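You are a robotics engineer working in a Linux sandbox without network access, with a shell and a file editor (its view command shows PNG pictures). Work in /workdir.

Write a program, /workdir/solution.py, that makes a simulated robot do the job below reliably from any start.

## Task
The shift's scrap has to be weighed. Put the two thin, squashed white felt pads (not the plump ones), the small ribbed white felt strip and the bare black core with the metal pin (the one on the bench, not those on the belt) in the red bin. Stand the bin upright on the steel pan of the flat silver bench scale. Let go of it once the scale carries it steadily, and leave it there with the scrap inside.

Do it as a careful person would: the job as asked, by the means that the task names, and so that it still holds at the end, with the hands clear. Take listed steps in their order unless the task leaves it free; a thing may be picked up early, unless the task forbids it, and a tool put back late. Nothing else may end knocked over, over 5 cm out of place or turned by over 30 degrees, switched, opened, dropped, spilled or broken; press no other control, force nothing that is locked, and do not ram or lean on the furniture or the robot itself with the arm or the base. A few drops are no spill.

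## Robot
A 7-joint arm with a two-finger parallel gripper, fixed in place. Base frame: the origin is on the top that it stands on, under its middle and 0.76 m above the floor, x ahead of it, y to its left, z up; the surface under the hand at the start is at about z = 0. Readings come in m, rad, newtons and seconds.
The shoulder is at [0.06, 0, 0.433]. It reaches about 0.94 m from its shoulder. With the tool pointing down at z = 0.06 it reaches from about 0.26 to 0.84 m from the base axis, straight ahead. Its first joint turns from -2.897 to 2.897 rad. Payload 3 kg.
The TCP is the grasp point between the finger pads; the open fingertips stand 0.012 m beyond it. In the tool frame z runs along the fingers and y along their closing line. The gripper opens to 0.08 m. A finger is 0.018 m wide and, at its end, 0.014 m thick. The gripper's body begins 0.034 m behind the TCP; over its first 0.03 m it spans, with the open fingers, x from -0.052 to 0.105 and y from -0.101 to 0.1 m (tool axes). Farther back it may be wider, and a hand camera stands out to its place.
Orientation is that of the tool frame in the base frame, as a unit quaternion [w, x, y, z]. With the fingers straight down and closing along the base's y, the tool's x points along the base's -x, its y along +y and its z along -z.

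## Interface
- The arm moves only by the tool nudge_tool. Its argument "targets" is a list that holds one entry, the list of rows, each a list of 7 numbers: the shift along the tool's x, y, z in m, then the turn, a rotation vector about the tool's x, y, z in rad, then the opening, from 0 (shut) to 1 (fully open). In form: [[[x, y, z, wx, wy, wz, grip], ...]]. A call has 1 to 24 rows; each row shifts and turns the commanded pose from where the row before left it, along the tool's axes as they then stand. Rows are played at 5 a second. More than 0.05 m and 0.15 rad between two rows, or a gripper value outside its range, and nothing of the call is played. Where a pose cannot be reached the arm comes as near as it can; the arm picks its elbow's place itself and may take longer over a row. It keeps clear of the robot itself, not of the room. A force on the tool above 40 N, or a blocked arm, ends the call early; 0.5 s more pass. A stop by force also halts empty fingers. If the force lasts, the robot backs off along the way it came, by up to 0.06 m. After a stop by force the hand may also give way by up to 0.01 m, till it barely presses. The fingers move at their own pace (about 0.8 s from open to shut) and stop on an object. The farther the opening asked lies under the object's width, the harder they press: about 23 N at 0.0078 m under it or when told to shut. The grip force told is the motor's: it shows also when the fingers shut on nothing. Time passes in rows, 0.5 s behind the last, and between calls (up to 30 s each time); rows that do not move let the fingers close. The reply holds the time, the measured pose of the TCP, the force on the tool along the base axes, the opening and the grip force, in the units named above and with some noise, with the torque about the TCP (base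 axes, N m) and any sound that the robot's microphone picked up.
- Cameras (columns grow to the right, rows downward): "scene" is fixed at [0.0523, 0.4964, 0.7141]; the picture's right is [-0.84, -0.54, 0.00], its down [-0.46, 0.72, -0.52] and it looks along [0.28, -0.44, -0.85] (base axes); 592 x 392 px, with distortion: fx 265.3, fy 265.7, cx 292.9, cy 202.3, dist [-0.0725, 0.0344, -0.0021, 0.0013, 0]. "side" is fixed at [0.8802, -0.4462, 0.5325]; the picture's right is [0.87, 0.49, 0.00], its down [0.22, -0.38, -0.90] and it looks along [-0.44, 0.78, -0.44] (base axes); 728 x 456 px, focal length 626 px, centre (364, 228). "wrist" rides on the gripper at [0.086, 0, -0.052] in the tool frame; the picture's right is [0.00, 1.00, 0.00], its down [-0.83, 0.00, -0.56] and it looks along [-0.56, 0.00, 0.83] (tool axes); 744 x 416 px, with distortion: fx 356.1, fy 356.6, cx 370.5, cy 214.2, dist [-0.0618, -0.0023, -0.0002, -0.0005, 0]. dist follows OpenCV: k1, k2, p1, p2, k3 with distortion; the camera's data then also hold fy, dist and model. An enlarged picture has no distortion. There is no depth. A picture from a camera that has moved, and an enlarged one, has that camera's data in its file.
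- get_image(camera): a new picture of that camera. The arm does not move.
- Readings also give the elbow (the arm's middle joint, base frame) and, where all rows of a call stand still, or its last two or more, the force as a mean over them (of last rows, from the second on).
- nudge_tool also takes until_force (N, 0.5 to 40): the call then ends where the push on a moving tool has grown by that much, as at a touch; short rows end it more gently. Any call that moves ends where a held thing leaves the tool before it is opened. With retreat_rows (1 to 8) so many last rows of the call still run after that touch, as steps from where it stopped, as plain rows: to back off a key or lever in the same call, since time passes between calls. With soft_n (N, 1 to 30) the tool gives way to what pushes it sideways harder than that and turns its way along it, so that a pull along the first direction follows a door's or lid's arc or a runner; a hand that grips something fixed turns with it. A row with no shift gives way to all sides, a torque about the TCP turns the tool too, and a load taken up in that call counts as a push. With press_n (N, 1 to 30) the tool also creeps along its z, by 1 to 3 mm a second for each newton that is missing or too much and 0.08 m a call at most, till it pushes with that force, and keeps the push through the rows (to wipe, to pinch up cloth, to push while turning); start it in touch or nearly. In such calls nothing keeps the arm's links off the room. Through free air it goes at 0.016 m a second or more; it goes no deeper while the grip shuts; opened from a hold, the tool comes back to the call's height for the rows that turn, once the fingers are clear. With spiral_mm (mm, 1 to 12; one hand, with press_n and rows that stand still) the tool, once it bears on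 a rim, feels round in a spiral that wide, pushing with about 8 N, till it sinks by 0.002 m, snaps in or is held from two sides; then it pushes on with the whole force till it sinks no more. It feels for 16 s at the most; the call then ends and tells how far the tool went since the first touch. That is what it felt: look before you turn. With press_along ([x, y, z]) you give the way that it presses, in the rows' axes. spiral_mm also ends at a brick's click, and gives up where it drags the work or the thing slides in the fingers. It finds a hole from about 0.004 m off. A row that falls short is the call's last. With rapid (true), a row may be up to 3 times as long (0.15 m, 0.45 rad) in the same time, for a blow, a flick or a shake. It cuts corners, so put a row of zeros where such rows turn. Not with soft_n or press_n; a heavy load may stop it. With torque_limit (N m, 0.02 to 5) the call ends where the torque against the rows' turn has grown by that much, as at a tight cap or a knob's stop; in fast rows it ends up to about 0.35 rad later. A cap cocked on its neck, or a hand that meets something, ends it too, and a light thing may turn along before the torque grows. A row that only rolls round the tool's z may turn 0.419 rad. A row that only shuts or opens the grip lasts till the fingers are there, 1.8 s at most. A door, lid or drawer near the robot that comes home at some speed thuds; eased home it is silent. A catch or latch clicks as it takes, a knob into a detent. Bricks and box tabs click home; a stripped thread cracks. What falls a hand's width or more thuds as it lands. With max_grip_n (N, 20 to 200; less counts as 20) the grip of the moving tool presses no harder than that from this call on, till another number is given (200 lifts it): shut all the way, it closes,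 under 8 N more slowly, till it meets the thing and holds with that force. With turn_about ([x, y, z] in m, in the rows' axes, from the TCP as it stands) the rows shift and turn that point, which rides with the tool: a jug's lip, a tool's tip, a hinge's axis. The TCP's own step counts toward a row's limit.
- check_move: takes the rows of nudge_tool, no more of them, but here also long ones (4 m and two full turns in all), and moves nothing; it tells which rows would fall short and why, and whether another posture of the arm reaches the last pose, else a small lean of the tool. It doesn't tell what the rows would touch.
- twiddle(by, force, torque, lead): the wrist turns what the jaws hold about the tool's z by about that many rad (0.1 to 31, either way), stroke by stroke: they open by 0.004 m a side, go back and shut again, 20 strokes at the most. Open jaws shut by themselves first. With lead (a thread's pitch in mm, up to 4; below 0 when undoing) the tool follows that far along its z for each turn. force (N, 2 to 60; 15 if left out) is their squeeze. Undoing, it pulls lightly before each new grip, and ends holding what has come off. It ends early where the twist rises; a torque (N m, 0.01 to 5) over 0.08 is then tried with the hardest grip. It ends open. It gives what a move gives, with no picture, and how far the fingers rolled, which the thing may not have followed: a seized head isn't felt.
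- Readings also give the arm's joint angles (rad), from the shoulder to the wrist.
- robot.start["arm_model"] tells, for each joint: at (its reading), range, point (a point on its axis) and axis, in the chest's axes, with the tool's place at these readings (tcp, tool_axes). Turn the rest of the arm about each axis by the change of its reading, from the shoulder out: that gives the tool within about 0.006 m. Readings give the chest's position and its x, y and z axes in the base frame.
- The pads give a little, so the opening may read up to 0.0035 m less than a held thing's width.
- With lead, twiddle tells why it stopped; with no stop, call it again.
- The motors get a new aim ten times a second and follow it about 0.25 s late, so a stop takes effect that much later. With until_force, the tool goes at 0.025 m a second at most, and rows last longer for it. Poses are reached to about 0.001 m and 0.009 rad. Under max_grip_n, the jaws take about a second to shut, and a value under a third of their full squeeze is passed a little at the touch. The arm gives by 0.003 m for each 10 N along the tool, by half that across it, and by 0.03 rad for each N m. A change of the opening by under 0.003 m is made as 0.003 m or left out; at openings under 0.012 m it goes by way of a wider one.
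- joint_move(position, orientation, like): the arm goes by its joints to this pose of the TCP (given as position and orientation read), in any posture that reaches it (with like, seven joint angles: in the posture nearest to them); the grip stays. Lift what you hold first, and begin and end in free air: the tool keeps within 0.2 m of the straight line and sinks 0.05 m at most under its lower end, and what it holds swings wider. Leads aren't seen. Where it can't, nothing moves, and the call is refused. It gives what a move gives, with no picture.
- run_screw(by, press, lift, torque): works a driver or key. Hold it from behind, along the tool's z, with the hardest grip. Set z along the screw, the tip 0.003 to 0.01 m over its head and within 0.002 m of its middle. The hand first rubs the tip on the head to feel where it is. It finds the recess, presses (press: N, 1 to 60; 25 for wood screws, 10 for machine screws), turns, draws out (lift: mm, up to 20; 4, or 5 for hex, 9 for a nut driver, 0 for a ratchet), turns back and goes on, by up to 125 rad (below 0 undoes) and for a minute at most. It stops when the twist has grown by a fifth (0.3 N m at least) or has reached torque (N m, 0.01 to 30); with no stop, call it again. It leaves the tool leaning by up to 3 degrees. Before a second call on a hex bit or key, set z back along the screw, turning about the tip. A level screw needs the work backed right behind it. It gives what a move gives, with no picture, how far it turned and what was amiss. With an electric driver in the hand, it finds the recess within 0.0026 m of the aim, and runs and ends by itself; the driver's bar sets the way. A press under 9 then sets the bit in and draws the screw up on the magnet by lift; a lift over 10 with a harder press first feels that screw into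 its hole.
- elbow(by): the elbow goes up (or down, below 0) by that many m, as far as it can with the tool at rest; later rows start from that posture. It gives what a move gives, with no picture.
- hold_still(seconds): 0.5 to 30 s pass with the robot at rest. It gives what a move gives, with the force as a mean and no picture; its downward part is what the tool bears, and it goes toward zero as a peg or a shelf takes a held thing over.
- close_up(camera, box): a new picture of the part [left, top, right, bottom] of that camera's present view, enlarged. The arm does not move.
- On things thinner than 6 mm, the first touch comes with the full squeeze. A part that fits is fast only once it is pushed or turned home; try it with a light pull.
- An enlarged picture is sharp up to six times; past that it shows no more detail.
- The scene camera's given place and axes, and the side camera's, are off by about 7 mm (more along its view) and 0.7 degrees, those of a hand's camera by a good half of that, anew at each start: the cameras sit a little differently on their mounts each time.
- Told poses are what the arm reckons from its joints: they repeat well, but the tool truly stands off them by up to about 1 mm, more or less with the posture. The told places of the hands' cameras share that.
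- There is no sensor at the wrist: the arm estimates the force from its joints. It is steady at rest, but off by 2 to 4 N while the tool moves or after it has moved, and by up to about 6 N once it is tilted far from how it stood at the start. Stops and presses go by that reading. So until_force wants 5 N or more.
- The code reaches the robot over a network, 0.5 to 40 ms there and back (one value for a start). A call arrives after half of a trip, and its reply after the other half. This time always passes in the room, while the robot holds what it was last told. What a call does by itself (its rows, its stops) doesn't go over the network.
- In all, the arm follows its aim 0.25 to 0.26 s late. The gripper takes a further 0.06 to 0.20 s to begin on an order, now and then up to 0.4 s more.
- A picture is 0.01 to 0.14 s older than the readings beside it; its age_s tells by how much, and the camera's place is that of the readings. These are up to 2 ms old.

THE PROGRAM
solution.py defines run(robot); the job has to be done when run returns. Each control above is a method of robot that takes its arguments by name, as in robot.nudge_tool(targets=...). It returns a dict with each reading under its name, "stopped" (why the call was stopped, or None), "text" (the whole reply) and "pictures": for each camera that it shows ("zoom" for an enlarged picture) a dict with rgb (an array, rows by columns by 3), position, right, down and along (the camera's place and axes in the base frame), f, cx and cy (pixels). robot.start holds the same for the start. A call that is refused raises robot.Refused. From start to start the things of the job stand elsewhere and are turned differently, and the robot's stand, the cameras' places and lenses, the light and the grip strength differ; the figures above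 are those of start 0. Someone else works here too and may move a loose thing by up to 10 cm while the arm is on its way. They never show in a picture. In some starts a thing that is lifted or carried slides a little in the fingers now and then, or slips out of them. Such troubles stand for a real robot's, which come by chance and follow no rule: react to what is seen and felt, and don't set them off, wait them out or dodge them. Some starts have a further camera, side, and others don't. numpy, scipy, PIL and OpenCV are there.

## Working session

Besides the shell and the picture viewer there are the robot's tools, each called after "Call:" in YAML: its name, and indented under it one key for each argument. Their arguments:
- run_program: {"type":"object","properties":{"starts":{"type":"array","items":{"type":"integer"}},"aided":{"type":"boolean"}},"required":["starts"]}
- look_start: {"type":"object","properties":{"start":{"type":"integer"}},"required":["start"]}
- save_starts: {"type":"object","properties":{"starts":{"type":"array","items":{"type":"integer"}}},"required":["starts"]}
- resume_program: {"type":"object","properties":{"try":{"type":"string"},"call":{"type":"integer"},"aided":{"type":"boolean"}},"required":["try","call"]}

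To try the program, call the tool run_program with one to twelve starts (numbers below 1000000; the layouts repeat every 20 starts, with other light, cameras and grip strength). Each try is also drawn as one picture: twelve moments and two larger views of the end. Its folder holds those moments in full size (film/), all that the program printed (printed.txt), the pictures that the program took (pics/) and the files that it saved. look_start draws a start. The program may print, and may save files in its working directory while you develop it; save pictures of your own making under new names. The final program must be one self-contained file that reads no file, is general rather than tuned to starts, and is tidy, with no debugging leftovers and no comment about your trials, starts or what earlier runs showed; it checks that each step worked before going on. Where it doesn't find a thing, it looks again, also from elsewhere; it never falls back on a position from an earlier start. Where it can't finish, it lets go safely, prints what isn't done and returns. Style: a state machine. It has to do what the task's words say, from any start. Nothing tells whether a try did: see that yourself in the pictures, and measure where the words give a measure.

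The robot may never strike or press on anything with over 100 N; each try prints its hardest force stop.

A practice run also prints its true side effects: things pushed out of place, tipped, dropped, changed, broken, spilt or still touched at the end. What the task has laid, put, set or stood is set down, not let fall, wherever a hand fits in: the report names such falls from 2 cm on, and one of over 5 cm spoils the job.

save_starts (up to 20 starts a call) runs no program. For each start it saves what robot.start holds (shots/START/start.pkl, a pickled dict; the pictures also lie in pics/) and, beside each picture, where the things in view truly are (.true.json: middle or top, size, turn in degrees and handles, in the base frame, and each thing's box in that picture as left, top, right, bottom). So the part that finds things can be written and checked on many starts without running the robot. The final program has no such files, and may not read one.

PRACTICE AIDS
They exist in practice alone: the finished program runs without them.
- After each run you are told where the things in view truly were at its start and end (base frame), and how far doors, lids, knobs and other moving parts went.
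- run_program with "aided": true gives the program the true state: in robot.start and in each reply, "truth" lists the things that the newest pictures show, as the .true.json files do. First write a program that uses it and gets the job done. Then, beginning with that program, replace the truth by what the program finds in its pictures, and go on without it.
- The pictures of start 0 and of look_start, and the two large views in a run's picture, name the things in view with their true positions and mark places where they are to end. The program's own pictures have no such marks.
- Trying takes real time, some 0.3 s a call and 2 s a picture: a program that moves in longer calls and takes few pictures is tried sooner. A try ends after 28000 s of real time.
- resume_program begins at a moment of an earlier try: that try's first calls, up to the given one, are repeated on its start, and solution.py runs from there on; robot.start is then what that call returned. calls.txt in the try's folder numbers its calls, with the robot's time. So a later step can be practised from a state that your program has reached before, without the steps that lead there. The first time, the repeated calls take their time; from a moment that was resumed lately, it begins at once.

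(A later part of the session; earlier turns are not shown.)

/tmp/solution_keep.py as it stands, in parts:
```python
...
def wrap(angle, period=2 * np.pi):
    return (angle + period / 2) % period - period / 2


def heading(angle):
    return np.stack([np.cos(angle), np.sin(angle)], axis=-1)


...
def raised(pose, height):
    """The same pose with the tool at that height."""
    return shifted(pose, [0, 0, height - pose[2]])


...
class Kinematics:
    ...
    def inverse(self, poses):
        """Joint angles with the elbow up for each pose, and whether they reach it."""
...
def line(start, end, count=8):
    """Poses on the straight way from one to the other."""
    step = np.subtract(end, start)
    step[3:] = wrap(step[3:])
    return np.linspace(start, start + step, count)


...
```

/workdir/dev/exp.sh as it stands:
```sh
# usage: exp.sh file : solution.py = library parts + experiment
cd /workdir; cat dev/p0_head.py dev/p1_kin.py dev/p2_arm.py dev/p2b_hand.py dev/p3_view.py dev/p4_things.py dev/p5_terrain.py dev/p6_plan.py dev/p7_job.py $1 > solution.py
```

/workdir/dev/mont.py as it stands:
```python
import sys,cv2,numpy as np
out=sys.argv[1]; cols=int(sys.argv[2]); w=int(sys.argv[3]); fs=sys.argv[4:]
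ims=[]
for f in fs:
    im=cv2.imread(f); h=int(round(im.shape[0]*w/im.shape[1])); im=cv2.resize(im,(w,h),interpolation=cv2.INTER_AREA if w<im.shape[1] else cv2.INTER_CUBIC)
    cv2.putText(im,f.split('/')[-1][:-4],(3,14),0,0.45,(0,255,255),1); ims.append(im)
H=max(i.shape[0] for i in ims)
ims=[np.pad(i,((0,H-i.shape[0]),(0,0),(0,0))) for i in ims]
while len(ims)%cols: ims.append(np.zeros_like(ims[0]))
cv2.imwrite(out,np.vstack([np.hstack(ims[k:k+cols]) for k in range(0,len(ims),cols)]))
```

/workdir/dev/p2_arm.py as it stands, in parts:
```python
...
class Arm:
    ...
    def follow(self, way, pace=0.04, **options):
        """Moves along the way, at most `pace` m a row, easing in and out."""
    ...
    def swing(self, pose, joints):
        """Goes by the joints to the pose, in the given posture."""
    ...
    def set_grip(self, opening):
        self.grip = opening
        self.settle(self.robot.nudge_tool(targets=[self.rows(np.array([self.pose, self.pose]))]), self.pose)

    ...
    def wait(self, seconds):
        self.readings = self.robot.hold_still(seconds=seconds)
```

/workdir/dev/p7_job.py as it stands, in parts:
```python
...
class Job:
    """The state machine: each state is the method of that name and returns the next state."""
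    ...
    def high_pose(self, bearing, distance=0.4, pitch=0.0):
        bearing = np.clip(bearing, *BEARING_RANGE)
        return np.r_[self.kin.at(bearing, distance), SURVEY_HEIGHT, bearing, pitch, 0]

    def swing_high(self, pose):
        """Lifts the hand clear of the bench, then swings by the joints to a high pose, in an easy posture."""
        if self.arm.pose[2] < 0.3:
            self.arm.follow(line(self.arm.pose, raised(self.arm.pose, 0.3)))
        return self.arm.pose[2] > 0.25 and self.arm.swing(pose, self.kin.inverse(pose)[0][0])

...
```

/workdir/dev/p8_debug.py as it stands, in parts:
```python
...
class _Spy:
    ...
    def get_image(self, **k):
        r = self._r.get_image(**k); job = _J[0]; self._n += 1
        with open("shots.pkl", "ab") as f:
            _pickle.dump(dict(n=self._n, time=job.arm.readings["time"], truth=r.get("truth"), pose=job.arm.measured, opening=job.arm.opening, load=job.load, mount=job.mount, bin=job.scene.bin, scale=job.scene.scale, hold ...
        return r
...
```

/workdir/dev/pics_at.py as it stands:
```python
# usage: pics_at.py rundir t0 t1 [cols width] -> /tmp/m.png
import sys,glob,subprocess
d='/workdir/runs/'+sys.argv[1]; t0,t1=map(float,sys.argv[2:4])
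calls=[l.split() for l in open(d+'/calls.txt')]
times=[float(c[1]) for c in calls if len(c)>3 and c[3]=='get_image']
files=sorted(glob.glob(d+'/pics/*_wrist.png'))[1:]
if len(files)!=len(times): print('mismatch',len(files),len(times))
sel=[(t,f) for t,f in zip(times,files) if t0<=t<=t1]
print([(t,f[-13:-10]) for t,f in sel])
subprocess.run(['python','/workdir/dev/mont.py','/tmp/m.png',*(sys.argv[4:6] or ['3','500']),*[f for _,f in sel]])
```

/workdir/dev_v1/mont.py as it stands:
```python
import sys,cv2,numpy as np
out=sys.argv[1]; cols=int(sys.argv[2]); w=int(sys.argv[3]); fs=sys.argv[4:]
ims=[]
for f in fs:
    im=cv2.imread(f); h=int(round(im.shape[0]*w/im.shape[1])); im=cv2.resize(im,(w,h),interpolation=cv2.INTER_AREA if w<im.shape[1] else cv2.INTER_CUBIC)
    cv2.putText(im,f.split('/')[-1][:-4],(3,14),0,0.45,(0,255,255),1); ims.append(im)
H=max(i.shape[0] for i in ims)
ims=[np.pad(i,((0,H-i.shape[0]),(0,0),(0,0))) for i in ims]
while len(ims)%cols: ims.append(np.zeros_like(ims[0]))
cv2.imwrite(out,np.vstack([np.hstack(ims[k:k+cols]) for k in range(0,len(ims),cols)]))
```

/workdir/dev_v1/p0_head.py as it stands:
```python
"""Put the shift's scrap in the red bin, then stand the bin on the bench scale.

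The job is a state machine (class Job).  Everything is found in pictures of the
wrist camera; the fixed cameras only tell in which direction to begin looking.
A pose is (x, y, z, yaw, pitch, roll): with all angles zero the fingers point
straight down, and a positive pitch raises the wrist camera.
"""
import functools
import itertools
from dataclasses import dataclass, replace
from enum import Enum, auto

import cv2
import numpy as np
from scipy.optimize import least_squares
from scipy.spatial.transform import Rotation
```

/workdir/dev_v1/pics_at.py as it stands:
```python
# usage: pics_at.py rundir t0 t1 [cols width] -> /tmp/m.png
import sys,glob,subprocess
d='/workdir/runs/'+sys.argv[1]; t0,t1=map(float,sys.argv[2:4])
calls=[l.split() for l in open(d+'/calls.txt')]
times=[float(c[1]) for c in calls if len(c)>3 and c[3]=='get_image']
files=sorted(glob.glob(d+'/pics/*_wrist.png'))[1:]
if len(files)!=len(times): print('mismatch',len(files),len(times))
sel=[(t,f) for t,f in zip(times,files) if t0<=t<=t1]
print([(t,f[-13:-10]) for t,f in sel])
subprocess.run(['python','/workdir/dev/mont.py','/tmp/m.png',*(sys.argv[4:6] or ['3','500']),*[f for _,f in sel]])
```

Call:
run_program:
  starts: [1]
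  aided: true

```text
start 1: the program ran to its end; ended at 905 s after 631 calls; force stops 8, the hardest at 40 N; side effects: none; picture: runs/018_start1/film.png
truly, at the start (base frame, m): crushed pad middle [0.766, -0.289, 0.006], turned -55.0 degrees; reject bin middle [0.368, 0.101, 0.043], turned 151.0 degrees; crushed pad middle [0.691, -0.184, 0.006], turned -47.0 degrees; ribbed felt strip middle [0.77, 0.08, 0.005], turned 180.0 degrees; core with a torn wire middle [0.68, -0.001, 0.009], turned 180.0 degrees; bench scale pan top [0.5, -0.268, 0.018], turned 180.0 degrees; bench scale tare button middle [0.445, -0.164, 0.019], slid to -0.0 (shut 0.0, open 0.002); bench scale middle [0.5, -0.25, 0.009], turned 180.0 degrees; wick sleeve middle [0.261, -0.403, 0.005], turned -167.0 degrees; wick sleeve middle [0.207, -0.303, 0.005], turned -102.0 degrees; wick sleeve middle [0.298, -0.444, 0.005], turned -121.0 degrees; wick sleeve middle [0.28, -0.437, 0.005], turned -174.0 degrees; sleeve tray middle [0.2, -0.359, 0.021], turned -175.0 degrees; wick sleeve middle [0.252, -0.421, 0.005], turned -33.0 degrees; wick sleeve middle [0.218, -0.403, 0.005], turned -60.0 degrees; wick sleeve middle [0.225, -0.415, 0.005], turned -153.0 degrees
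truly, at the end (base frame, m): crushed pad middle [0.766, -0.289, 0.006], turned -55.0 degrees; reject bin middle [0.368, 0.101, 0.043], turned 151.0 degrees; crushed pad middle [0.69, -0.12, 0.006], turned 0.0 degrees; ribbed felt strip middle [0.66, 0.089, 0.005], turned 0.0 degrees; core with a torn wire middle [0.68, -0.001, 0.009], turned 180.0 degrees; bench scale pan top [0.5, -0.268, 0.018], turned 180.0 degrees; bench scale middle [0.5, -0.25, 0.009], turned 180.0 degrees; bench scale tare button middle [0.445, -0.164, 0.019], slid to -0.0 (shut 0.0, open 0.002); tester power switch middle [0.953, -0.123, 0.05], turned to 90.0 degrees (shut 0.0, open 90.0); call lamp switch middle [1.1, -0.198, 0.065], turned to 0.0 degrees (shut 0.0, open 90.0); emergency stop middle [1.125, -0.083, 0.083], slid to -0.0 (shut 0.0, open 0.009); fitted pad middle [0.688, -0.563, 0.007], turned 87.0 degrees; finished core middle [0.672, -0.562, 0.006], turned 87.0 degrees
truly, parts that move: bench scale tare button slides from 0 (shut) to 2 (open) mm: -0 at the start, -0 to -0 on the way, -0 at the end; test key slides from 0 (shut) to 5 (open) mm: -0 at the start, -0 to -0 on the way, -0 at the end; tester power switch turns from 0 (shut) to 90 (open) degrees: 90 at the start, 90 to 90 on the way, 90 at the end; emergency stop slides from 0 (shut) to 9 (open) mm: -0 at the start, -0 to -0 on the way, -0 at the end; call lamp switch turns from 0 (shut) to 90 (open) degrees: 0 at the start, 0 to 0 on the way, 0 at the end
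 1 30.0 fz 2.4 stop (20.7, 0.0) (20.9, 0.9) (9.9, 42.8) HELD dz -1.5
rib 0.5 1 4.0 fz 0.2  (18.4, 1.8) (18.4, 1.5) (18.4, 1.1) HELD dz 0.5
rib 1.8 0 30.0 fz 0.5  (14.7, 44.3) (14.7, 43.7) (14.7, 44.3) HELD dz 0.8
rib 1.8 0 4.0 fz 0.4  (25.3, 2.0) (25.3, 2.4) (25.3, 2.0) HELD dz -0.2
rib 1.8 1 30.0 fz 1.5  (9.9, 44.0) (9.9, 44.4) (9.9, 44.0) HELD dz 0.8
rib 1.8 1 4.0 fz 1.9  (18.2, 1.4) (18.2, 1.9) (18.2, 2.1) HELD dz 0.8
rib 3.0 0 30.0 fz 1.4  (14.5, 44.2) (14.5, 44.3) (14.5, 43.7) HELD dz -1.0
rib 3.0 0 4.0 fz 1.2  (25.5, 2.3) (25.5, 2.3) (25.5, 2.5) HELD dz 1.0
rib 3.0 1 30.0 fz 1.4  (9.9, 43.5) (9.9, 44.2) (9.9, 44.2) HELD dz 1.0
rib 3.0 1 4.0 fz 1.1 stop (17.9, 1.9) (17.9, 1.7) (17.9, 1.6) HELD dz 1.0
cru 0.5 0 30.0 fz 3.3 stop (35.7, 0.0) (35.7, 0.0) (0.0, 33.4) LOST [ 0.    -0.001  0.   ]
cru 0.5 0 4.0 fz 2.3  (27.1, 6.2) (26.7, 2.7) (26.9, 3.9) HELD dz -0.5
cru 0.5 1 30.0 fz 1.2  (15.9, 43.6) (15.9, 44.5) (15.9, 43.4) HELD dz -0.5
cru 0.5 1 4.0 fz 3.8  (25.1, 3.8) (25.1, 4.6) (24.8, 3.2) HELD dz -0.5
cru 1.8 0 30.0 fz 1.1  (15.2, 44.3) (15.2, 44.3) (15.2, 44.2) HELD dz -0.2
cru 1.8 0 4.0 fz 1.7  (26.5, 3.2) (26.2, 2.3) (26.5, 3.2) HELD dz -0.2
cru 1.8 1 30.0 fz 2.4  (16.1, 40.7) (16.1, 40.9) (16.1, 40.6) HELD dz -0.2
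cru 1.8 1 4.0 fz 1.7  (24.6, 3.4) (24.6, 3.3) (24.6, 3.5) HELD dz 0.8
cru 3.0 0 30.0 fz 2.3 stop (15.2, 44.3) (15.2, 44.5) (15.2, 43.4) HELD dz -4.0
cru 3.0 0 4.0 fz 0.7  (26.7, 2.7) (26.7, 3.4) (26.5, 1.9) HELD dz -1.0
cru 3.0 1 30.0 fz 2.0  (15.9, 43.6) (15.9, 44.0) (15.9, 44.0) HELD dz 0.0
cru 3.0 1 4.0 fz 1.2  (24.6, 3.0) (24.6, 3.4) (24.6, 3.6) HELD dz 0.0
cru 0.5 0 30.0 fz 5.5 stop (33.8, 0.0) (33.8, 0.1) (15.2, 44.2) HELD dz -1.5
cru 0.5 0 4.0 fz 3.0  (26.9, 4.1) (26.9, 2.9) (26.9, 3.5) HELD dz -1.5
cru 0.5 1 30.0 fz 0.9 stop (26.7, 0.0) (32.2, 0.0) (0.0, 31.7) LOST [0.    0.001 0.   ]
cru 0.5 1 4.0 fz 3.0 stop (44.2, 0.0) (44.2, 0.0) (24.8, 3.4) HELD dz -6.5
cru 1.8 0 30.0 fz 2.9  (15.0, 44.1) (15.0, 44.0) (15.2, 44.1) HELD dz -0.2
cru 1.8 0 4.0 fz 0.7  (26.2, 1.1) (26.2, 2.0) (26.2, 1.3) HELD dz -0.2
cru 1.8 1 30.0 fz 1.5  (15.9, 44.1) (15.9, 44.1) (15.9, 44.1) HELD dz -1.2
cru 1.8 1 4.0 fz 0.0  (24.4, 3.8) (24.4, 3.7) (24.4, 4.0) HELD dz -0.2
cru 3.0 0 30.0 fz 2.1  (15.2, 43.9) (15.2, 43.6) (15.2, 44.4) HELD dz 1.0
cru 3.0 0 4.0 fz 1.4  (26.2, 3.9) (26.7, 5.0) (26.0, 2.7) HELD dz -1.0
cru 3.0 1 30.0 fz 1.2  (15.6, 43.9) (15.6, 43.0) (15.6, 44.1) HELD dz 0.0
cru 3.0 1 4.0 fz 3.2  (24.6, 3.6) (24.6, 3.1) (24.6, 3.3) HELD dz 0.0
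```

```bash
cd /workdir && head -14 runs/018_start1/printed.txt | cut -c1-100; python dev/pics_at.py 017_start48 28 50 3 500; cp /tmp/m.png /tmp/m1.png; python dev/pics_at.py 017_start48 160 235 3 500
```

```text
rib 0.5 0 30.0 fz -0.2  (14.7, 43.9) (14.7, 44.8) (14.7, 44.0) HELD dz -0.5
rib 0.5 0 4.0 fz 1.4  (25.3, 0.1) (25.3, 0.1) (25.3, 0.1) LOST [-0.07   0.049  0.   ]
rib 0.5 1 30.0 fz 2.7 stop (9.9, 43.6) (9.9, 44.2) (9.9, 44.1) HELD dz -3.5
rib 0.5 1 4.0 fz 3.1  (18.2, 1.7) (18.2, 1.9) (18.2, 1.5) HELD dz -0.5
rib 1.8 0 30.0 fz 1.9  (15.0, 44.3) (15.0, 44.3) (15.0, 44.6) HELD dz 1.8
rib 1.8 0 4.0 fz 0.8 stop (24.4, 2.6) (24.4, 2.6) (24.4, 2.4) HELD dz -1.2
rib 1.8 1 30.0 fz 1.7  (9.9, 44.3) (9.9, 44.3) (9.9, 43.7) HELD dz 0.8
rib 1.8 1 4.0 fz 1.5  (18.4, 1.5) (18.4, 2.3) (18.4, 2.1) HELD dz 0.8
rib 3.0 0 30.0 fz 0.0  (14.7, 43.8) (14.7, 43.9) (14.7, 44.2) HELD dz 2.0
rib 3.0 0 4.0 fz 0.5  (25.3, 2.0) (25.3, 2.2) (25.3, 1.5) HELD dz 1.0
rib 3.0 1 30.0 fz 2.7  (10.1, 43.8) (10.1, 44.5) (10.1, 44.1) HELD dz 3.0
rib 3.0 1 4.0 fz 1.5 stop (16.8, 3.0) (16.8, 3.0) (16.8, 3.0) HELD dz -1.0
rib 0.5 0 30.0 fz 2.3  (14.7, 43.9) (14.7, 44.4) (14.7, 43.8) HELD dz -0.5
rib 0.5 0 4.0 fz 2.5  (25.5, 2.2) (25.5, 2.4) (25.3, 1.8) HELD dz -0.5
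[(30.5, '026'), (49.9, '044')]
[(163.4, '136'), (181.2, '152'), (186.8, '155'), (190.2, '159'), (208.1, '174'), (212.9, '178'), (216.0, '181'), (221.0, '184'), (224.8, '188'), (228.6, '191'), (231.1, '194'), (233.3, '197')]
```

View /tmp/m.png

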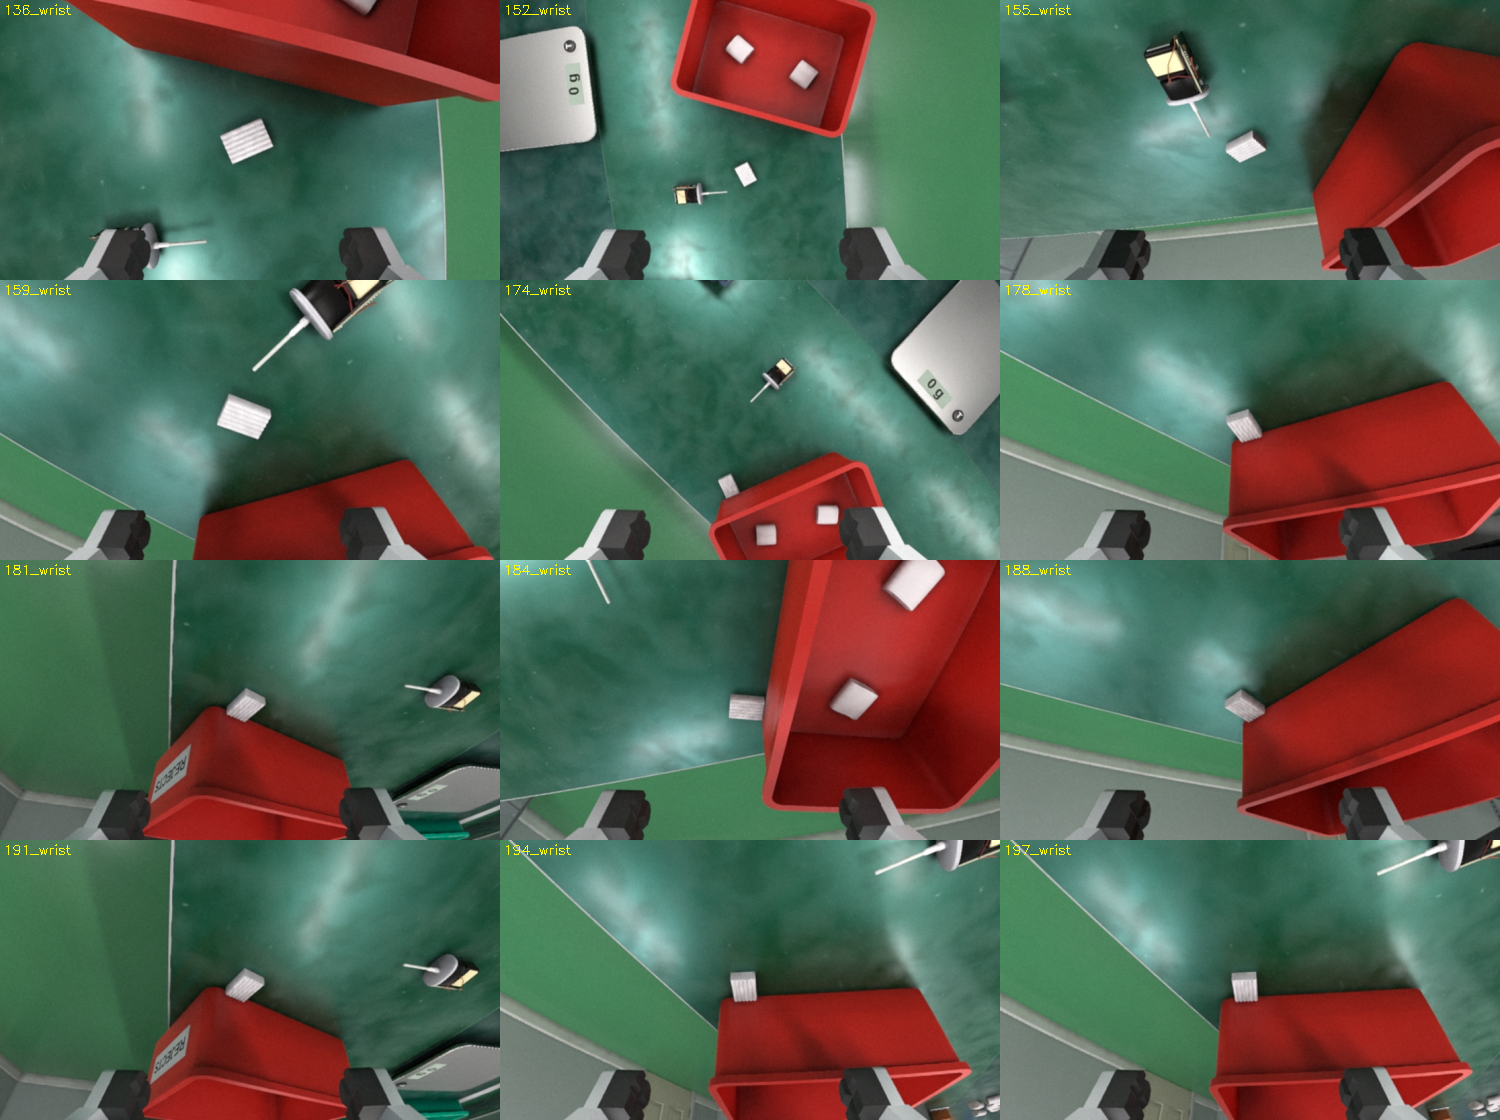

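```bash
cd /workdir && cat > /tmp/e1.py <<'E'

def run(robot):
    job=Job(robot); arm=job.arm; kin=job.kin; out=open('exp.txt','w')
    def find(name,near):
        T=robot.get_image(camera='scene').get('truth')
        T=T['things'] if isinstance(T,dict) else T
        c=[t for t in T if t['name']==name]
        if not c: return None
        t=min(c,key=lambda t:np.linalg.norm(np.array(t['centre'][:2])-near)); return np.array(t['centre']),np.radians(t['yaw'])
    job.swing_high(job.high_pose(0.0))
    def trial(name,near,size,home,side,skew,pitch,under,along,tag=''):
        arm.follow(line(arm.pose,np.r_[0.6,near[1],0.25,0,0,0]))
        f=find(name,near)
        if f is None: return None,False
        c,yaw=f
        y=wrap(yaw+side*np.pi/2,np.pi)+np.radians(skew); w=size[1-side]; pt=np.radians(pitch)
        p=np.r_[c[:2]+along*heading(y),0.0025+0.012*np.cos(pt)+0.009*abs(np.sin(pt)),y,pt,0]
        arm.grip=w+0.024
        arm.follow(line(arm.pose,raised(p,0.05))); arm.follow(line(arm.pose,p),pace=0.01)
        arm.set_grip(max(w-under,0)); st=bool(arm.readings['stopped']); o0=(round(arm.opening*1000,1),arm.squeeze); arm.wait(1.0); o1=(round(arm.opening*1000,1),arm.squeeze)
        arm.follow(line(arm.pose,raised(p,0.04))); arm.wait(1.0); o2=(round(arm.opening*1000,1),arm.squeeze)
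        g=find(name,c[:2]); held=g is not None and g[0][2]>0.02
        print(tag,name[:3],'edge' if c[2]>0.009 else '',f's{side} k{skew} p{pitch} a{along*1000:.0f} u{under*1000:.0f}','stop' if st else '',o1,o2,'HELD %.0f k%.0f'%((g[0][2]-c[2]-0.04+p[2])*1000,np.degrees(wrap(g[1]-y,np.pi/2))) if held else 'LOST %s'%(None if g is None else (g[0]-c).round(3)),file=out,flush=True)
        near=c[:2] if g is None else g[0][:2]
        if held:
            q=np.r_[home,p[2]+0.002,0 if side==0 else np.pi/2,pt,0]
            arm.follow(line(arm.pose,raised(q,0.04))); arm.follow(line(arm.pose,q),pace=0.01); near=home
        arm.set_grip(0.06); arm.follow(line(arm.pose,raised(arm.pose,0.08)))
        return near,held
    for name,near,size in (('crushed pad',[0.69,-0.18],(0.031,0.029)),('ribbed felt strip',[0.77,0.08],(0.022,0.029))):
        home=np.array([0.66,0.09] if name[0]=='r' else [0.69,-0.12]); near=np.array(near)
        for skew,pitch,along in ((0,0,0),(0,0,0.005),(0,30,0),(12,0,0),(24,0,0),(24,30,0)):
            for side in (0,1):
                for under in (0.004,0.007,0.04):
                    near,held=trial(name,near,size,home,side,skew,pitch,under,along)
                    if near is None: break
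                    if not held and np.linalg.norm(near-home)>0.03: near,_=trial(name,near,size,home,0,0,0,0.004,0,'   home')
                    if near is None: break
                if near is None: break
            if near is None: break
E
sh dev/exp.sh /tmp/e1.py
```

```text
(no output)
```

Call:
run_program:
  starts: [21]
  aided: true

```text
start 21: the program ran to its end; ended at 1204 s after 1226 calls; force stops 0; side effects: none; picture: runs/019_start21/film.png
truly, at the start (base frame, m): crushed pad middle [0.766, -0.289, 0.006], turned -55.0 degrees; reject bin middle [0.368, 0.101, 0.043], turned 151.0 degrees; crushed pad middle [0.691, -0.183, 0.006], turned -47.0 degrees; ribbed felt strip middle [0.77, 0.08, 0.005], turned 180.0 degrees; core with a torn wire middle [0.68, 0.0, 0.009], turned -180.0 degrees; bench scale pan top [0.5, -0.268, 0.018], turned 180.0 degrees; bench scale tare button middle [0.445, -0.164, 0.019], slid to -0.0 (shut 0.0, open 0.002); bench scale middle [0.5, -0.25, 0.009], turned 180.0 degrees; wick sleeve middle [0.286, -0.224, 0.009], turned -157.0 degrees; wick sleeve middle [0.274, -0.231, 0.012], turned -124.0 degrees; wick sleeve middle [0.275, -0.237, 0.013], turned -127.0 degrees; wick sleeve middle [0.281, -0.243, 0.009], turned -119.0 degrees; wick sleeve middle [0.256, -0.232, 0.017], turned -42.0 degrees; wick sleeve middle [0.281, -0.248, 0.008], turned -117.0 degrees; wick sleeve middle [0.278, -0.253, 0.009], turned -117.0 degrees; wick sleeve middle [0.253, -0.235, 0.013], turned -97.0 degrees
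truly, at the end (base frame, m): crushed pad middle [0.766, -0.289, 0.006], turned -55.0 degrees; reject bin middle [0.368, 0.101, 0.043], turned 151.0 degrees; crushed pad middle [0.685, -0.121, 0.006], turned -152.0 degrees; ribbed felt strip middle [0.77, 0.08, 0.005], turned 180.0 degrees; core with a torn wire middle [0.68, 0.0, 0.009], turned -180.0 degrees; bench scale pan top [0.5, -0.268, 0.018], turned 180.0 degrees; test key middle [0.953, -0.069, 0.05], slid to -0.0 (shut 0.0, open 0.005); tester power switch middle [0.953, -0.123, 0.05], turned to 90.0 degrees (shut 0.0, open 90.0); bench scale middle [0.5, -0.25, 0.009], turned 180.0 degrees; bench scale tare button middle [0.445, -0.164, 0.019], slid to -0.0 (shut 0.0, open 0.002); call lamp switch middle [1.1, -0.198, 0.065], turned to 0.0 degrees (shut 0.0, open 90.0); emergency stop middle [1.125, -0.083, 0.083], slid to -0.0 (shut 0.0, open 0.009); bench lamp switch middle [1.176, -0.198, 0.065], turned to 90.0 degrees (shut 0.0, open 90.0); counter zero key middle [1.202, -0.09, 0.065], slid to -0.0 (shut 0.0, open 0.005)
truly, parts that move: bench scale tare button slides from 0 (shut) to 2 (open) mm: -0 at the start, -0 to -0 on the way, -0 at the end; tester power switch turns from 0 (shut) to 90 (open) degrees: 90 at the start, 90 to 90 on the way, 90 at the end; test key slides from 0 (shut) to 5 (open) mm: -0 at the start, -0 to -0 on the way, -0 at the end; call lamp switch turns from 0 (shut) to 90 (open) degrees: 0 at the start, 0 to 0 on the way, 0 at the end; emergency stop slides from 0 (shut) to 9 (open) mm: -0 at the start, -0 to -0 on the way, -0 at the end; bench lamp switch turns from 0 (shut) to 90 (open) degrees: 90 at the start, 90 to 90 on the way, 90 at the end; counter zero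 key slides from 0 (shut) to 5 (open) mm: -0 at the start, -0 to -0 on the way, -0 at the end
```

```bash
cd /workdir && cat runs/019_start21/exp.txt | tr -s ' '
```

```text
 cru s0 k0 p0 a0 u4 (25.5, 1.5) (25.5, 2.1) HELD 2 k0
 cru s0 k0 p0 a0 u7 (23.4, 3.3) (23.4, 3.0) HELD -0 k0
 cru s0 k0 p0 a0 u40 (16.4, 27.4) (16.4, 27.2) HELD 1 k0
 cru s1 k0 p0 a0 u4 stop (27.3, 1.5) (27.3, 1.7) HELD 1 k1
 cru s1 k0 p0 a0 u7 (25.0, 3.8) (24.7, 3.3) HELD 1 k0
 cru s1 k0 p0 a0 u40 (6.5, 26.8) (6.5, 27.0) HELD 8 k5
 cru s0 k0 p0 a5 u4 (26.5, 3.5) (26.8, 4.6) HELD -1 k0
 cru s0 k0 p0 a5 u7 (23.1, 3.7) (23.1, 3.9) HELD -0 k0
 cru s0 k0 p0 a5 u40 (16.4, 27.2) (16.4, 27.2) HELD 1 k0
 cru s1 k0 p0 a5 u4 (27.6, 1.6) (27.6, 2.1) HELD -0 k0
 cru s1 k0 p0 a5 u7 (25.0, 3.0) (25.0, 3.1) HELD -0 k0
 cru s1 k0 p0 a5 u40 (17.2, 25.7) (17.2, 24.7) HELD 1 k1
 cru s0 k0 p30 a0 u4 stop (25.7, 3.5) (25.2, 2.1) HELD -1 k0
 cru s0 k0 p30 a0 u7 (22.9, 4.6) (22.9, 4.0) HELD -1 k0
 cru s0 k0 p30 a0 u40 (16.4, 27.7) (16.4, 27.1) HELD 1 k0
 cru s1 k0 p30 a0 u4 (27.3, 1.7) (27.3, 1.8) HELD -1 k1
 cru s1 k0 p30 a0 u7 (24.2, 0.1) (24.2, 0.2) LOST [0. 0. 0.]
 cru s1 k0 p30 a0 u40 (0.0, 14.0) (0.0, 13.8) LOST [0. 0. 0.]
 cru s0 k12 p0 a0 u4 (25.2, 0.1) (25.2, 0.1) LOST [0. 0. 0.]
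 cru s0 k12 p0 a0 u7 (22.1, 0.0) (22.1, 0.1) LOST [0. 0. 0.]
 cru s0 k12 p0 a0 u40 (0.0, 17.5) (0.0, 17.3) LOST [0. 0. 0.]
 cru s1 k12 p0 a0 u4 (26.5, 0.2) (26.5, 0.1) LOST [0. 0. 0.]
 cru s1 k12 p0 a0 u7 (23.7, 0.1) (23.7, 0.1) LOST [0. 0. 0.]
 cru s1 k12 p0 a0 u40 (0.0, 20.1) (0.0, 20.0) LOST [0. 0. 0.]
 cru s0 k24 p0 a0 u4 (25.0, 0.2) (25.0, 0.1) LOST [0. 0. 0.]
 cru s0 k24 p0 a0 u7 (22.1, 0.1) (22.1, 0.2) LOST [0. 0. 0.]
 cru s0 k24 p0 a0 u40 (0.0, 19.5) (0.0, 19.5) LOST [0. 0. 0.]
 cru s1 k24 p0 a0 u4 (26.8, 0.0) (26.8, 0.1) LOST [0. 0. 0.]
 cru s1 k24 p0 a0 u7 (23.7, 0.1) (23.7, 0.0) LOST [0. 0. 0.]
 cru s1 k24 p0 a0 u40 (0.0, 20.6) (0.0, 20.6) LOST [0. 0. 0.]
 cru s0 k24 p30 a0 u4 (24.7, 0.1) (24.7, 0.0) LOST [0. 0. 0.]
 cru s0 k24 p30 a0 u7 (21.6, 0.0) (21.6, 0.1) LOST [0. 0. 0.]
 cru s0 k24 p30 a0 u40 (0.0, 21.0) (0.0, 21.1) LOST [0. 0. 0.]
 cru s1 k24 p30 a0 u4 (26.8, 0.0) (26.8, 0.0) LOST [0. 0. 0.]
 cru s1 k24 p30 a0 u7 (23.7, 0.1) (23.7, 0.2) LOST [0. 0. 0.]
 cru s1 k24 p30 a0 u40 (0.0, 18.4) (0.0, 18.4) LOST [0. 0. 0.]
 rib s0 k0 p0 a0 u4 (25.5, 0.2) (25.5, 0.0) LOST [0. 0. 0.]
 home rib s0 k0 p0 a0 u4 (25.5, 0.1) (25.5, 0.0) LOST [0. 0. 0.]
 rib s0 k0 p0 a0 u7 (22.4, 0.0) (22.4, 0.0) LOST [0. 0. 0.]
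 home rib s0 k0 p0 a0 u4 (25.5, 0.1) (25.5, 0.0) LOST [0. 0. 0.]
 rib s0 k0 p0 a0 u40 (0.0, 19.8) (0.0, 19.8) LOST [0. 0. 0.]
 home rib s0 k0 p0 a0 u4 (25.2, 0.1) (25.2, 0.1) LOST [0. 0. 0.]
 rib s1 k0 p0 a0 u4 (18.2, 0.1) (18.2, 0.1) LOST [0. 0. 0.]
 home rib s0 k0 p0 a0 u4 (25.5, 0.0) (25.5, 0.1) LOST [0. 0. 0.]
 rib s1 k0 p0 a0 u7 (15.3, 0.0) (15.3, 0.0) LOST [0. 0. 0.]
 home rib s0 k0 p0 a0 u4 (25.2, 0.1) (25.2, 0.1) LOST [0. 0. 0.]
 rib s1 k0 p0 a0 u40 (0.0, 18.9) (0.0, 18.7) LOST [0. 0. 0.]
 home rib s0 k0 p0 a0 u4 (25.5, 0.0) (25.5, 0.0) LOST [0. 0. 0.]
 rib s0 k0 p0 a5 u4 (25.5, 0.1) (25.5, 0.1) LOST [0. 0. 0.]
 home rib s0 k0 p0 a0 u4 (25.5, 0.0) (25.5, 0.0) LOST [0. 0. 0.]
 rib s0 k0 p0 a5 u7 (22.4, 0.1) (22.4, 0.2) LOST [0. 0. 0.]
 home rib s0 k0 p0 a0 u4 (25.5, 0.0) (25.5, 0.0) LOST [0. 0. 0.]
 rib s0 k0 p0 a5 u40 (0.0, 20.1) (0.0, 20.4) LOST [0. 0. 0.]
 home rib s0 k0 p0 a0 u4 (25.0, 0.1) (25.0, 0.0) LOST [0. 0. 0.]
 rib s1 k0 p0 a5 u4 (17.9, 0.0) (17.9, 0.0) LOST [0. 0. 0.]
 home rib s0 k0 p0 a0 u4 (25.2, 0.1) (25.2, 0.1) LOST [0. 0. 0.]
 rib s1 k0 p0 a5 u7 (15.1, 0.0) (15.1, 0.1) LOST [0. 0. 0.]
 home rib s0 k0 p0 a0 u4 (25.5, 0.0) (25.5, 0.1) LOST [0. 0. 0.]
 rib s1 k0 p0 a5 u40 (0.0, 21.2) (0.0, 21.3) LOST [0. 0. 0.]
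 home rib s0 k0 p0 a0 u4 (24.4, 0.1) (24.4, 0.1) LOST [0. 0. 0.]
 rib s0 k0 p30 a0 u4 (24.4, 0.1) (24.4, 0.1) LOST [0. 0. 0.]
 home rib s0 k0 p0 a0 u4 (24.4, 0.2) (24.4, 0.0) LOST [0. 0. 0.]
 rib s0 k0 p30 a0 u7 (21.6, 0.1) (21.6, 0.1) LOST [0. 0. 0.]
 home rib s0 k0 p0 a0 u4 (24.4, 0.0) (24.4, 0.1) LOST [0. 0. 0.]
 rib s0 k0 p30 a0 u40 (0.0, 20.9) (0.0, 20.9) LOST [0. 0. 0.]
 home rib s0 k0 p0 a0 u4 (24.4, 0.1) (24.4, 0.1) LOST [0. 0. 0.]
 rib s1 k0 p30 a0 u4 (17.4, 0.1) (17.4, 0.1) LOST [0. 0. 0.]
 home rib s0 k0 p0 a0 u4 (24.7, 0.1) (24.7, 0.1) LOST [0. 0. 0.]
 rib s1 k0 p30 a0 u7 (14.8, 0.0) (14.8, 0.1) LOST [0. 0. 0.]
 home rib s0 k0 p0 a0 u4 (25.5, 0.2) (25.5, 0.0) LOST [0. 0. 0.]
 rib s1 k0 p30 a0 u40 (0.0, 21.0) (0.0, 21.0) LOST [0. 0. 0.]
 home rib s0 k0 p0 a0 u4 (25.0, 0.1) (25.0, 0.0) LOST [0. 0. 0.]
 rib s0 k12 p0 a0 u4 (25.0, 0.0) (25.0, 0.0) LOST [0. 0. 0.]
 home rib s0 k0 p0 a0 u4 (25.0, 0.0) (25.0, 0.0) LOST [0. 0. 0.]
 rib s0 k12 p0 a0 u7 (21.8, 0.1) (21.8, 0.0) LOST [0. 0. 0.]
 home rib s0 k0 p0 a0 u4 (25.0, 0.0) (25.0, 0.0) LOST [0. 0. 0.]
 rib s0 k12 p0 a0 u40 (0.0, 21.2) (0.0, 20.7) LOST [0. 0. 0.]
 home rib s0 k0 p0 a0 u4 (25.0, 0.2) (25.0, 0.2) LOST [0. 0. 0.]
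 rib s1 k12 p0 a0 u4 (17.9, 0.1) (17.9, 0.1) LOST [0. 0. 0.]
 home rib s0 k0 p0 a0 u4 (24.7, 0.0) (24.7, 0.1) LOST [0. 0. 0.]
 rib s1 k12 p0 a0 u7 (14.6, 0.0) (14.6, 0.0) LOST [0. 0. 0.]
 home rib s0 k0 p0 a0 u4 (25.0, 0.0) (25.0, 0.1) LOST [0. 0. 0.]
 rib s1 k12 p0 a0 u40 (0.0, 17.1) (0.0, 17.3) LOST [0. 0. 0.]
 home rib s0 k0 p0 a0 u4 (25.0, 0.0) (25.0, 0.0) LOST [0. 0. 0.]
 rib s0 k24 p0 a0 u4 (25.0, 0.0) (25.0, 0.0) LOST [0. 0. 0.]
 home rib s0 k0 p0 a0 u4 (25.0, 0.0) (25.0, 0.0) LOST [0. 0. 0.]
 rib s0 k24 p0 a0 u7 (22.1, 0.0) (22.1, 0.0) LOST [0. 0. 0.]
 home rib s0 k0 p0 a0 u4 (25.0, 0.1) (25.0, 0.1) LOST [0. 0. 0.]
 rib s0 k24 p0 a0 u40 (0.0, 21.0) (0.0, 21.1) LOST [0. 0. 0.]
 home rib s0 k0 p0 a0 u4 (25.2, 0.1) (25.2, 0.1) LOST [0. 0. 0.]
 rib s1 k24 p0 a0 u4 (18.2, 0.0) (18.2, 0.0) LOST [0. 0. 0.]
 home rib s0 k0 p0 a0 u4 (25.0, 0.1) (25.0, 0.1) LOST [0. 0. 0.]
 rib s1 k24 p0 a0 u7 (14.8, 0.0) (14.8, 0.0) LOST [0. 0. 0.]
 home rib s0 k0 p0 a0 u4 (25.5, 0.1) (25.5, 0.0) LOST [0. 0. 0.]
 rib s1 k24 p0 a0 u40 (0.0, 19.9) (0.0, 20.3) LOST [0. 0. 0.]
 home rib s0 k0 p0 a0 u4 (25.0, 0.1) (25.0, 0.1) LOST [0. 0. 0.]
 rib s0 k24 p30 a0 u4 (25.0, 0.0) (25.0, 0.1) LOST [0. 0. 0.]
 home rib s0 k0 p0 a0 u4 (25.0, 0.0) (25.0, 0.1) LOST [0. 0. 0.]
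 rib s0 k24 p30 a0 u7 (22.1, 0.1) (22.1, 0.0) LOST [0. 0. 0.]
 home rib s0 k0 p0 a0 u4 (25.0, 0.0) (25.0, 0.0) LOST [0. 0. 0.]
 rib s0 k24 p30 a0 u40 (0.0, 21.5) (0.0, 21.0) LOST [0. 0. 0.]
 home rib s0 k0 p0 a0 u4 (25.2, 0.1) (25.2, 0.1) LOST [0. 0. 0.]
 rib s1 k24 p30 a0 u4 (18.2, 0.0) (18.2, 0.1) LOST [0. 0. 0.]
 home rib s0 k0 p0 a0 u4 (25.2, 0.0) (25.2, 0.1) LOST [0. 0. 0.]
 rib s1 k24 p30 a0 u7 (15.1, 0.1) (15.1, 0.1) LOST [0. 0. 0.]
 home rib s0 k0 p0 a0 u4 (25.2, 0.0) (25.2, 0.1) LOST [0. 0. 0.]
 rib s1 k24 p30 a0 u40 (0.0, 20.5) (0.0, 20.0) LOST [0. 0. 0.]
 home rib s0 k0 p0 a0 u4 (25.2, 0.2) (25.2, 0.0) LOST [0. 0. 0.]
```

```bash
cd /workdir && python - <<'E'
s=open('/tmp/e1.py').read()
s=s.replace("arm.follow(line(arm.pose,np.r_[0.6,near[1],0.25,0,0,0]))","arm.follow(line(arm.pose,raised(arm.pose,0.15))); h=np.r_[0.6,near[1],0.2,0,0,0]; arm.swing(h,kin.inverse(h)[0][0])")
s=s.replace("pt=np.radians(pitch)","pt=-np.radians(pitch)*0+np.radians(pitch)")
i=s.index("        for skew,pitch,along in")
s=s[:i]+'''        for skew,pitch in ((12,0),(24,0),(12,20),(24,20),(-12,0),(-24,0)):
            for side in ((0,1) if name[0]=='r' else (0,)):
                for under in (0.0045,0.007,0.04):
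                    near,held=trial(name,near,size,home,side,skew,pitch,under,0)
                    if near is not None and not held and np.linalg.norm(near-home)>0.03: near,_=trial(name,near,size,home,0,0,0,0.005,0,'   home')
                    if near is None: return
'''
s=s.replace("home=np.array([0.66,0.09] if name[0]=='r' else [0.69,-0.12])","home=np.array([0.63,0.1] if name[0]=='r' else [0.64,-0.1])")
s=s.replace("0 if side==0 else np.pi/2,pt,0]","0,pt,0]")
open('/tmp/e1.py','w').write(s)
E
sh dev/exp.sh /tmp/e1.py
```

```text
(no output)
```

Call:
run_program:
  starts: [21]
  aided: true

```text
start 21: the program ran to its end; ended at 1207 s after 965 calls; force stops 1, the hardest at 40 N; side effects: strip on the floor; strip was dropped, not set down; ribbed felt strip was let fall 76 cm into its place; picture: runs/020_start21/film.png
truly, at the start (base frame, m): crushed pad middle [0.766, -0.289, 0.006], turned -55.0 degrees; reject bin middle [0.368, 0.101, 0.043], turned 151.0 degrees; crushed pad middle [0.691, -0.183, 0.006], turned -47.0 degrees; ribbed felt strip middle [0.77, 0.08, 0.005], turned 180.0 degrees; core with a torn wire middle [0.68, 0.0, 0.009], turned -180.0 degrees; bench scale pan top [0.5, -0.268, 0.018], turned 180.0 degrees; bench scale tare button middle [0.445, -0.164, 0.019], slid to -0.0 (shut 0.0, open 0.002); bench scale middle [0.5, -0.25, 0.009], turned 180.0 degrees; wick sleeve middle [0.286, -0.224, 0.009], turned -157.0 degrees; wick sleeve middle [0.274, -0.231, 0.012], turned -124.0 degrees; wick sleeve middle [0.275, -0.237, 0.013], turned -127.0 degrees; wick sleeve middle [0.281, -0.243, 0.009], turned -119.0 degrees; wick sleeve middle [0.256, -0.232, 0.017], turned -42.0 degrees; wick sleeve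 middle [0.281, -0.248, 0.008], turned -117.0 degrees; wick sleeve middle [0.278, -0.253, 0.009], turned -117.0 degrees; wick sleeve middle [0.253, -0.235, 0.013], turned -97.0 degrees
truly, at the end (base frame, m): crushed pad middle [0.766, -0.289, 0.006], turned -55.0 degrees; reject bin middle [0.368, 0.101, 0.043], turned 151.0 degrees; crushed pad middle [0.64, -0.1, 0.006], turned 0.0 degrees; ribbed felt strip middle [0.723, 0.321, -0.755], turned 99.0 degrees; core with a torn wire middle [0.68, 0.0, 0.009], turned -180.0 degrees; bench scale pan top [0.5, -0.268, 0.018], turned 180.0 degrees
truly, parts that move: bench scale tare button slides from 0 (shut) to 2 (open) mm: -0 at the start, -0 to -0 on the way, -0 at the end; tester power switch turns from 0 (shut) to 90 (open) degrees: 90 at the start, 90 to 90 on the way, 90 at the end; test key slides from 0 (shut) to 5 (open) mm: -0 at the start, -0 to -0 on the way, -0 at the end; call lamp switch turns from 0 (shut) to 90 (open) degrees: 0 at the start, 0 to 0 on the way, 0 at the end; emergency stop slides from 0 (shut) to 9 (open) mm: -0 at the start, -0 to -0 on the way, -0 at the end
```

```bash
cd /workdir && cat runs/020_start21/exp.txt | tr -s ' ' | sed 's/ a0//; s/([0-9.]*, [0-9.]*) (/(/' | head -70
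```

```text
 cru s0 k12 p0 u4 (25.2, 2.9) HELD -0 k0
 cru s0 k12 p0 u7 (23.7, 3.2) HELD 1 k0
 cru s0 k12 p0 u40 (16.4, 26.8) HELD 1 k0
 cru s0 k24 p0 u4 (25.0, 2.1) HELD 1 k0
 cru s0 k24 p0 u7 (23.4, 3.5) HELD 1 k0
 cru s0 k24 p0 u40 (0.0, 20.8) LOST [-0.033 -0.023 0. ]
 home cru s0 k0 p0 u5 (24.7, 2.7) HELD -0 k0
 cru s0 k12 p20 u4 (25.2, 2.3) HELD -1 k0
 cru s0 k12 p20 u7 (23.4, 3.6) HELD -1 k0
 cru s0 k12 p20 u40 (16.4, 27.2) HELD 1 k-2
 cru s0 k24 p20 u4 (25.2, 2.3) HELD -0 k0
 cru s0 k24 p20 u7 (23.4, 3.4) HELD -0 k0
 cru s0 k24 p20 u40 (16.1, 27.0) HELD -1 k0
 cru s0 k-12 p0 u4 (26.0, 3.5) HELD -0 k0
 cru s0 k-12 p0 u7 (23.7, 3.6) HELD -0 k0
 cru s0 k-12 p0 u40 (16.1, 27.2) HELD -0 k0
 cru s0 k-24 p0 u4 stop (22.9, 3.9) HELD 2 k0
 cru s0 k-24 p0 u7 (23.1, 3.7) HELD 4 k0
 cru s0 k-24 p0 u40 (16.1, 26.3) HELD 1 k0
 rib s0 k12 p0 u4 (25.5, 2.8) HELD 3 k-2
 rib s0 k12 p0 u7 stop (23.7, 4.1) HELD -4 k8
 rib s0 k12 p0 u40 (0.0, 21.3) LOST [-0.088 0. 0. ]
 home rib s0 k0 p0 u5 (25.2, 2.3) HELD -1 k3
 rib s1 k12 p0 u4 (17.9, 1.7) HELD -1 k0
 rib s1 k12 p0 u7 (16.1, 3.6) HELD -4 k0
 rib s1 k12 p0 u40 (10.9, 26.9) HELD 4 k0
 rib s0 k24 p0 u4 (25.2, 2.4) HELD -1 k-1
 rib s0 k24 p0 u7 (23.7, 3.9) HELD -1 k-2
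 rib s0 k24 p0 u40 (15.6, 27.3) HELD -1 k-1
 rib s1 k24 p0 u4 (17.7, 2.6) HELD 0 k0
 rib s1 k24 p0 u7 (16.4, 3.4) HELD -1 k1
 rib s1 k24 p0 u40 (0.0, 21.0) LOST [ 0.056 -0.017 0. ]
 home rib s0 k0 p0 u5 stop (25.0, 2.0) HELD -1 k0
 rib s0 k12 p20 u4 stop (25.2, 2.3) HELD 1 k0
 rib s0 k12 p20 u7 (23.7, 3.2) HELD -0 k0
 rib s0 k12 p20 u40 stop (0.0, 19.2) LOST [0.053 0.066 0. ]
 home rib s0 k0 p0 u5 (24.7, 2.7) HELD 1 k0
 rib s1 k12 p20 u4 (18.2, 1.8) HELD 1 k-0
 rib s1 k12 p20 u7 stop (16.1, 3.9) HELD -1 k0
 rib s1 k12 p20 u40 (10.7, 27.0) HELD -2 k0
 rib s0 k24 p20 u4 (25.2, 2.6) HELD -0 k-0
 rib s0 k24 p20 u7 (23.7, 3.8) HELD -0 k8
 rib s0 k24 p20 u40 stop (0.0, 21.2) LOST [ 0.083 0.22 -0.76 ]
 home rib s0 k0 p0 u5 (23.9, 0.2) LOST [0. 0. 0.]
 rib s1 k24 p20 u4 (17.9, 0.0) LOST [0. 0. 0.]
 home rib s0 k0 p0 u5 (24.2, 0.0) LOST [0. 0. 0.]
 rib s1 k24 p20 u7 (15.3, 0.1) LOST [0. 0. 0.]
 home rib s0 k0 p0 u5 (24.4, 0.0) LOST [0. 0. 0.]
 rib s1 k24 p20 u40 (0.0, 20.5) LOST [0. 0. 0.]
 home rib s0 k0 p0 u5 (23.7, 0.0) LOST [0. 0. 0.]
 rib s0 k-12 p0 u4 (24.7, 0.0) LOST [0. 0. 0.]
 home rib s0 k0 p0 u5 (23.7, 0.1) LOST [0. 0. 0.]
 rib s0 k-12 p0 u7 (21.6, 0.1) LOST [0. 0. 0.]
 home rib s0 k0 p0 u5 (23.7, 0.1) LOST [0. 0. 0.]
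 rib s0 k-12 p0 u40 (0.0, 19.1) LOST [0. 0. 0.]
 home rib s0 k0 p0 u5 (24.4, 0.1) LOST [0. 0. 0.]
 rib s1 k-12 p0 u4 (17.4, 0.1) LOST [0. 0. 0.]
 home rib s0 k0 p0 u5 (23.9, 0.1) LOST [0. 0. 0.]
 rib s1 k-12 p0 u7 (14.8, 0.1) LOST [0. 0. 0.]
 home rib s0 k0 p0 u5 (24.2, 0.1) LOST [0. 0. 0.]
 rib s1 k-12 p0 u40 (0.0, 21.1) LOST [0. 0. 0.]
 home rib s0 k0 p0 u5 (24.2, 0.2) LOST [0. 0. 0.]
 rib s0 k-24 p0 u4 (24.2, 0.1) LOST [0. 0. 0.]
 home rib s0 k0 p0 u5 (24.2, 0.0) LOST [0. 0. 0.]
 rib s0 k-24 p0 u7 (22.1, 0.0) LOST [0. 0. 0.]
 home rib s0 k0 p0 u5 (24.2, 0.1) LOST [0. 0. 0.]
 rib s0 k-24 p0 u40 (0.0, 19.8) LOST [0. 0. 0.]
 home rib s0 k0 p0 u5 (24.2, 0.1) LOST [0. 0. 0.]
 rib s1 k-24 p0 u4 (17.2, 0.1) LOST [0. 0. 0.]
 home rib s0 k0 p0 u5 (24.4, 0.0) LOST [0. 0. 0.]
```

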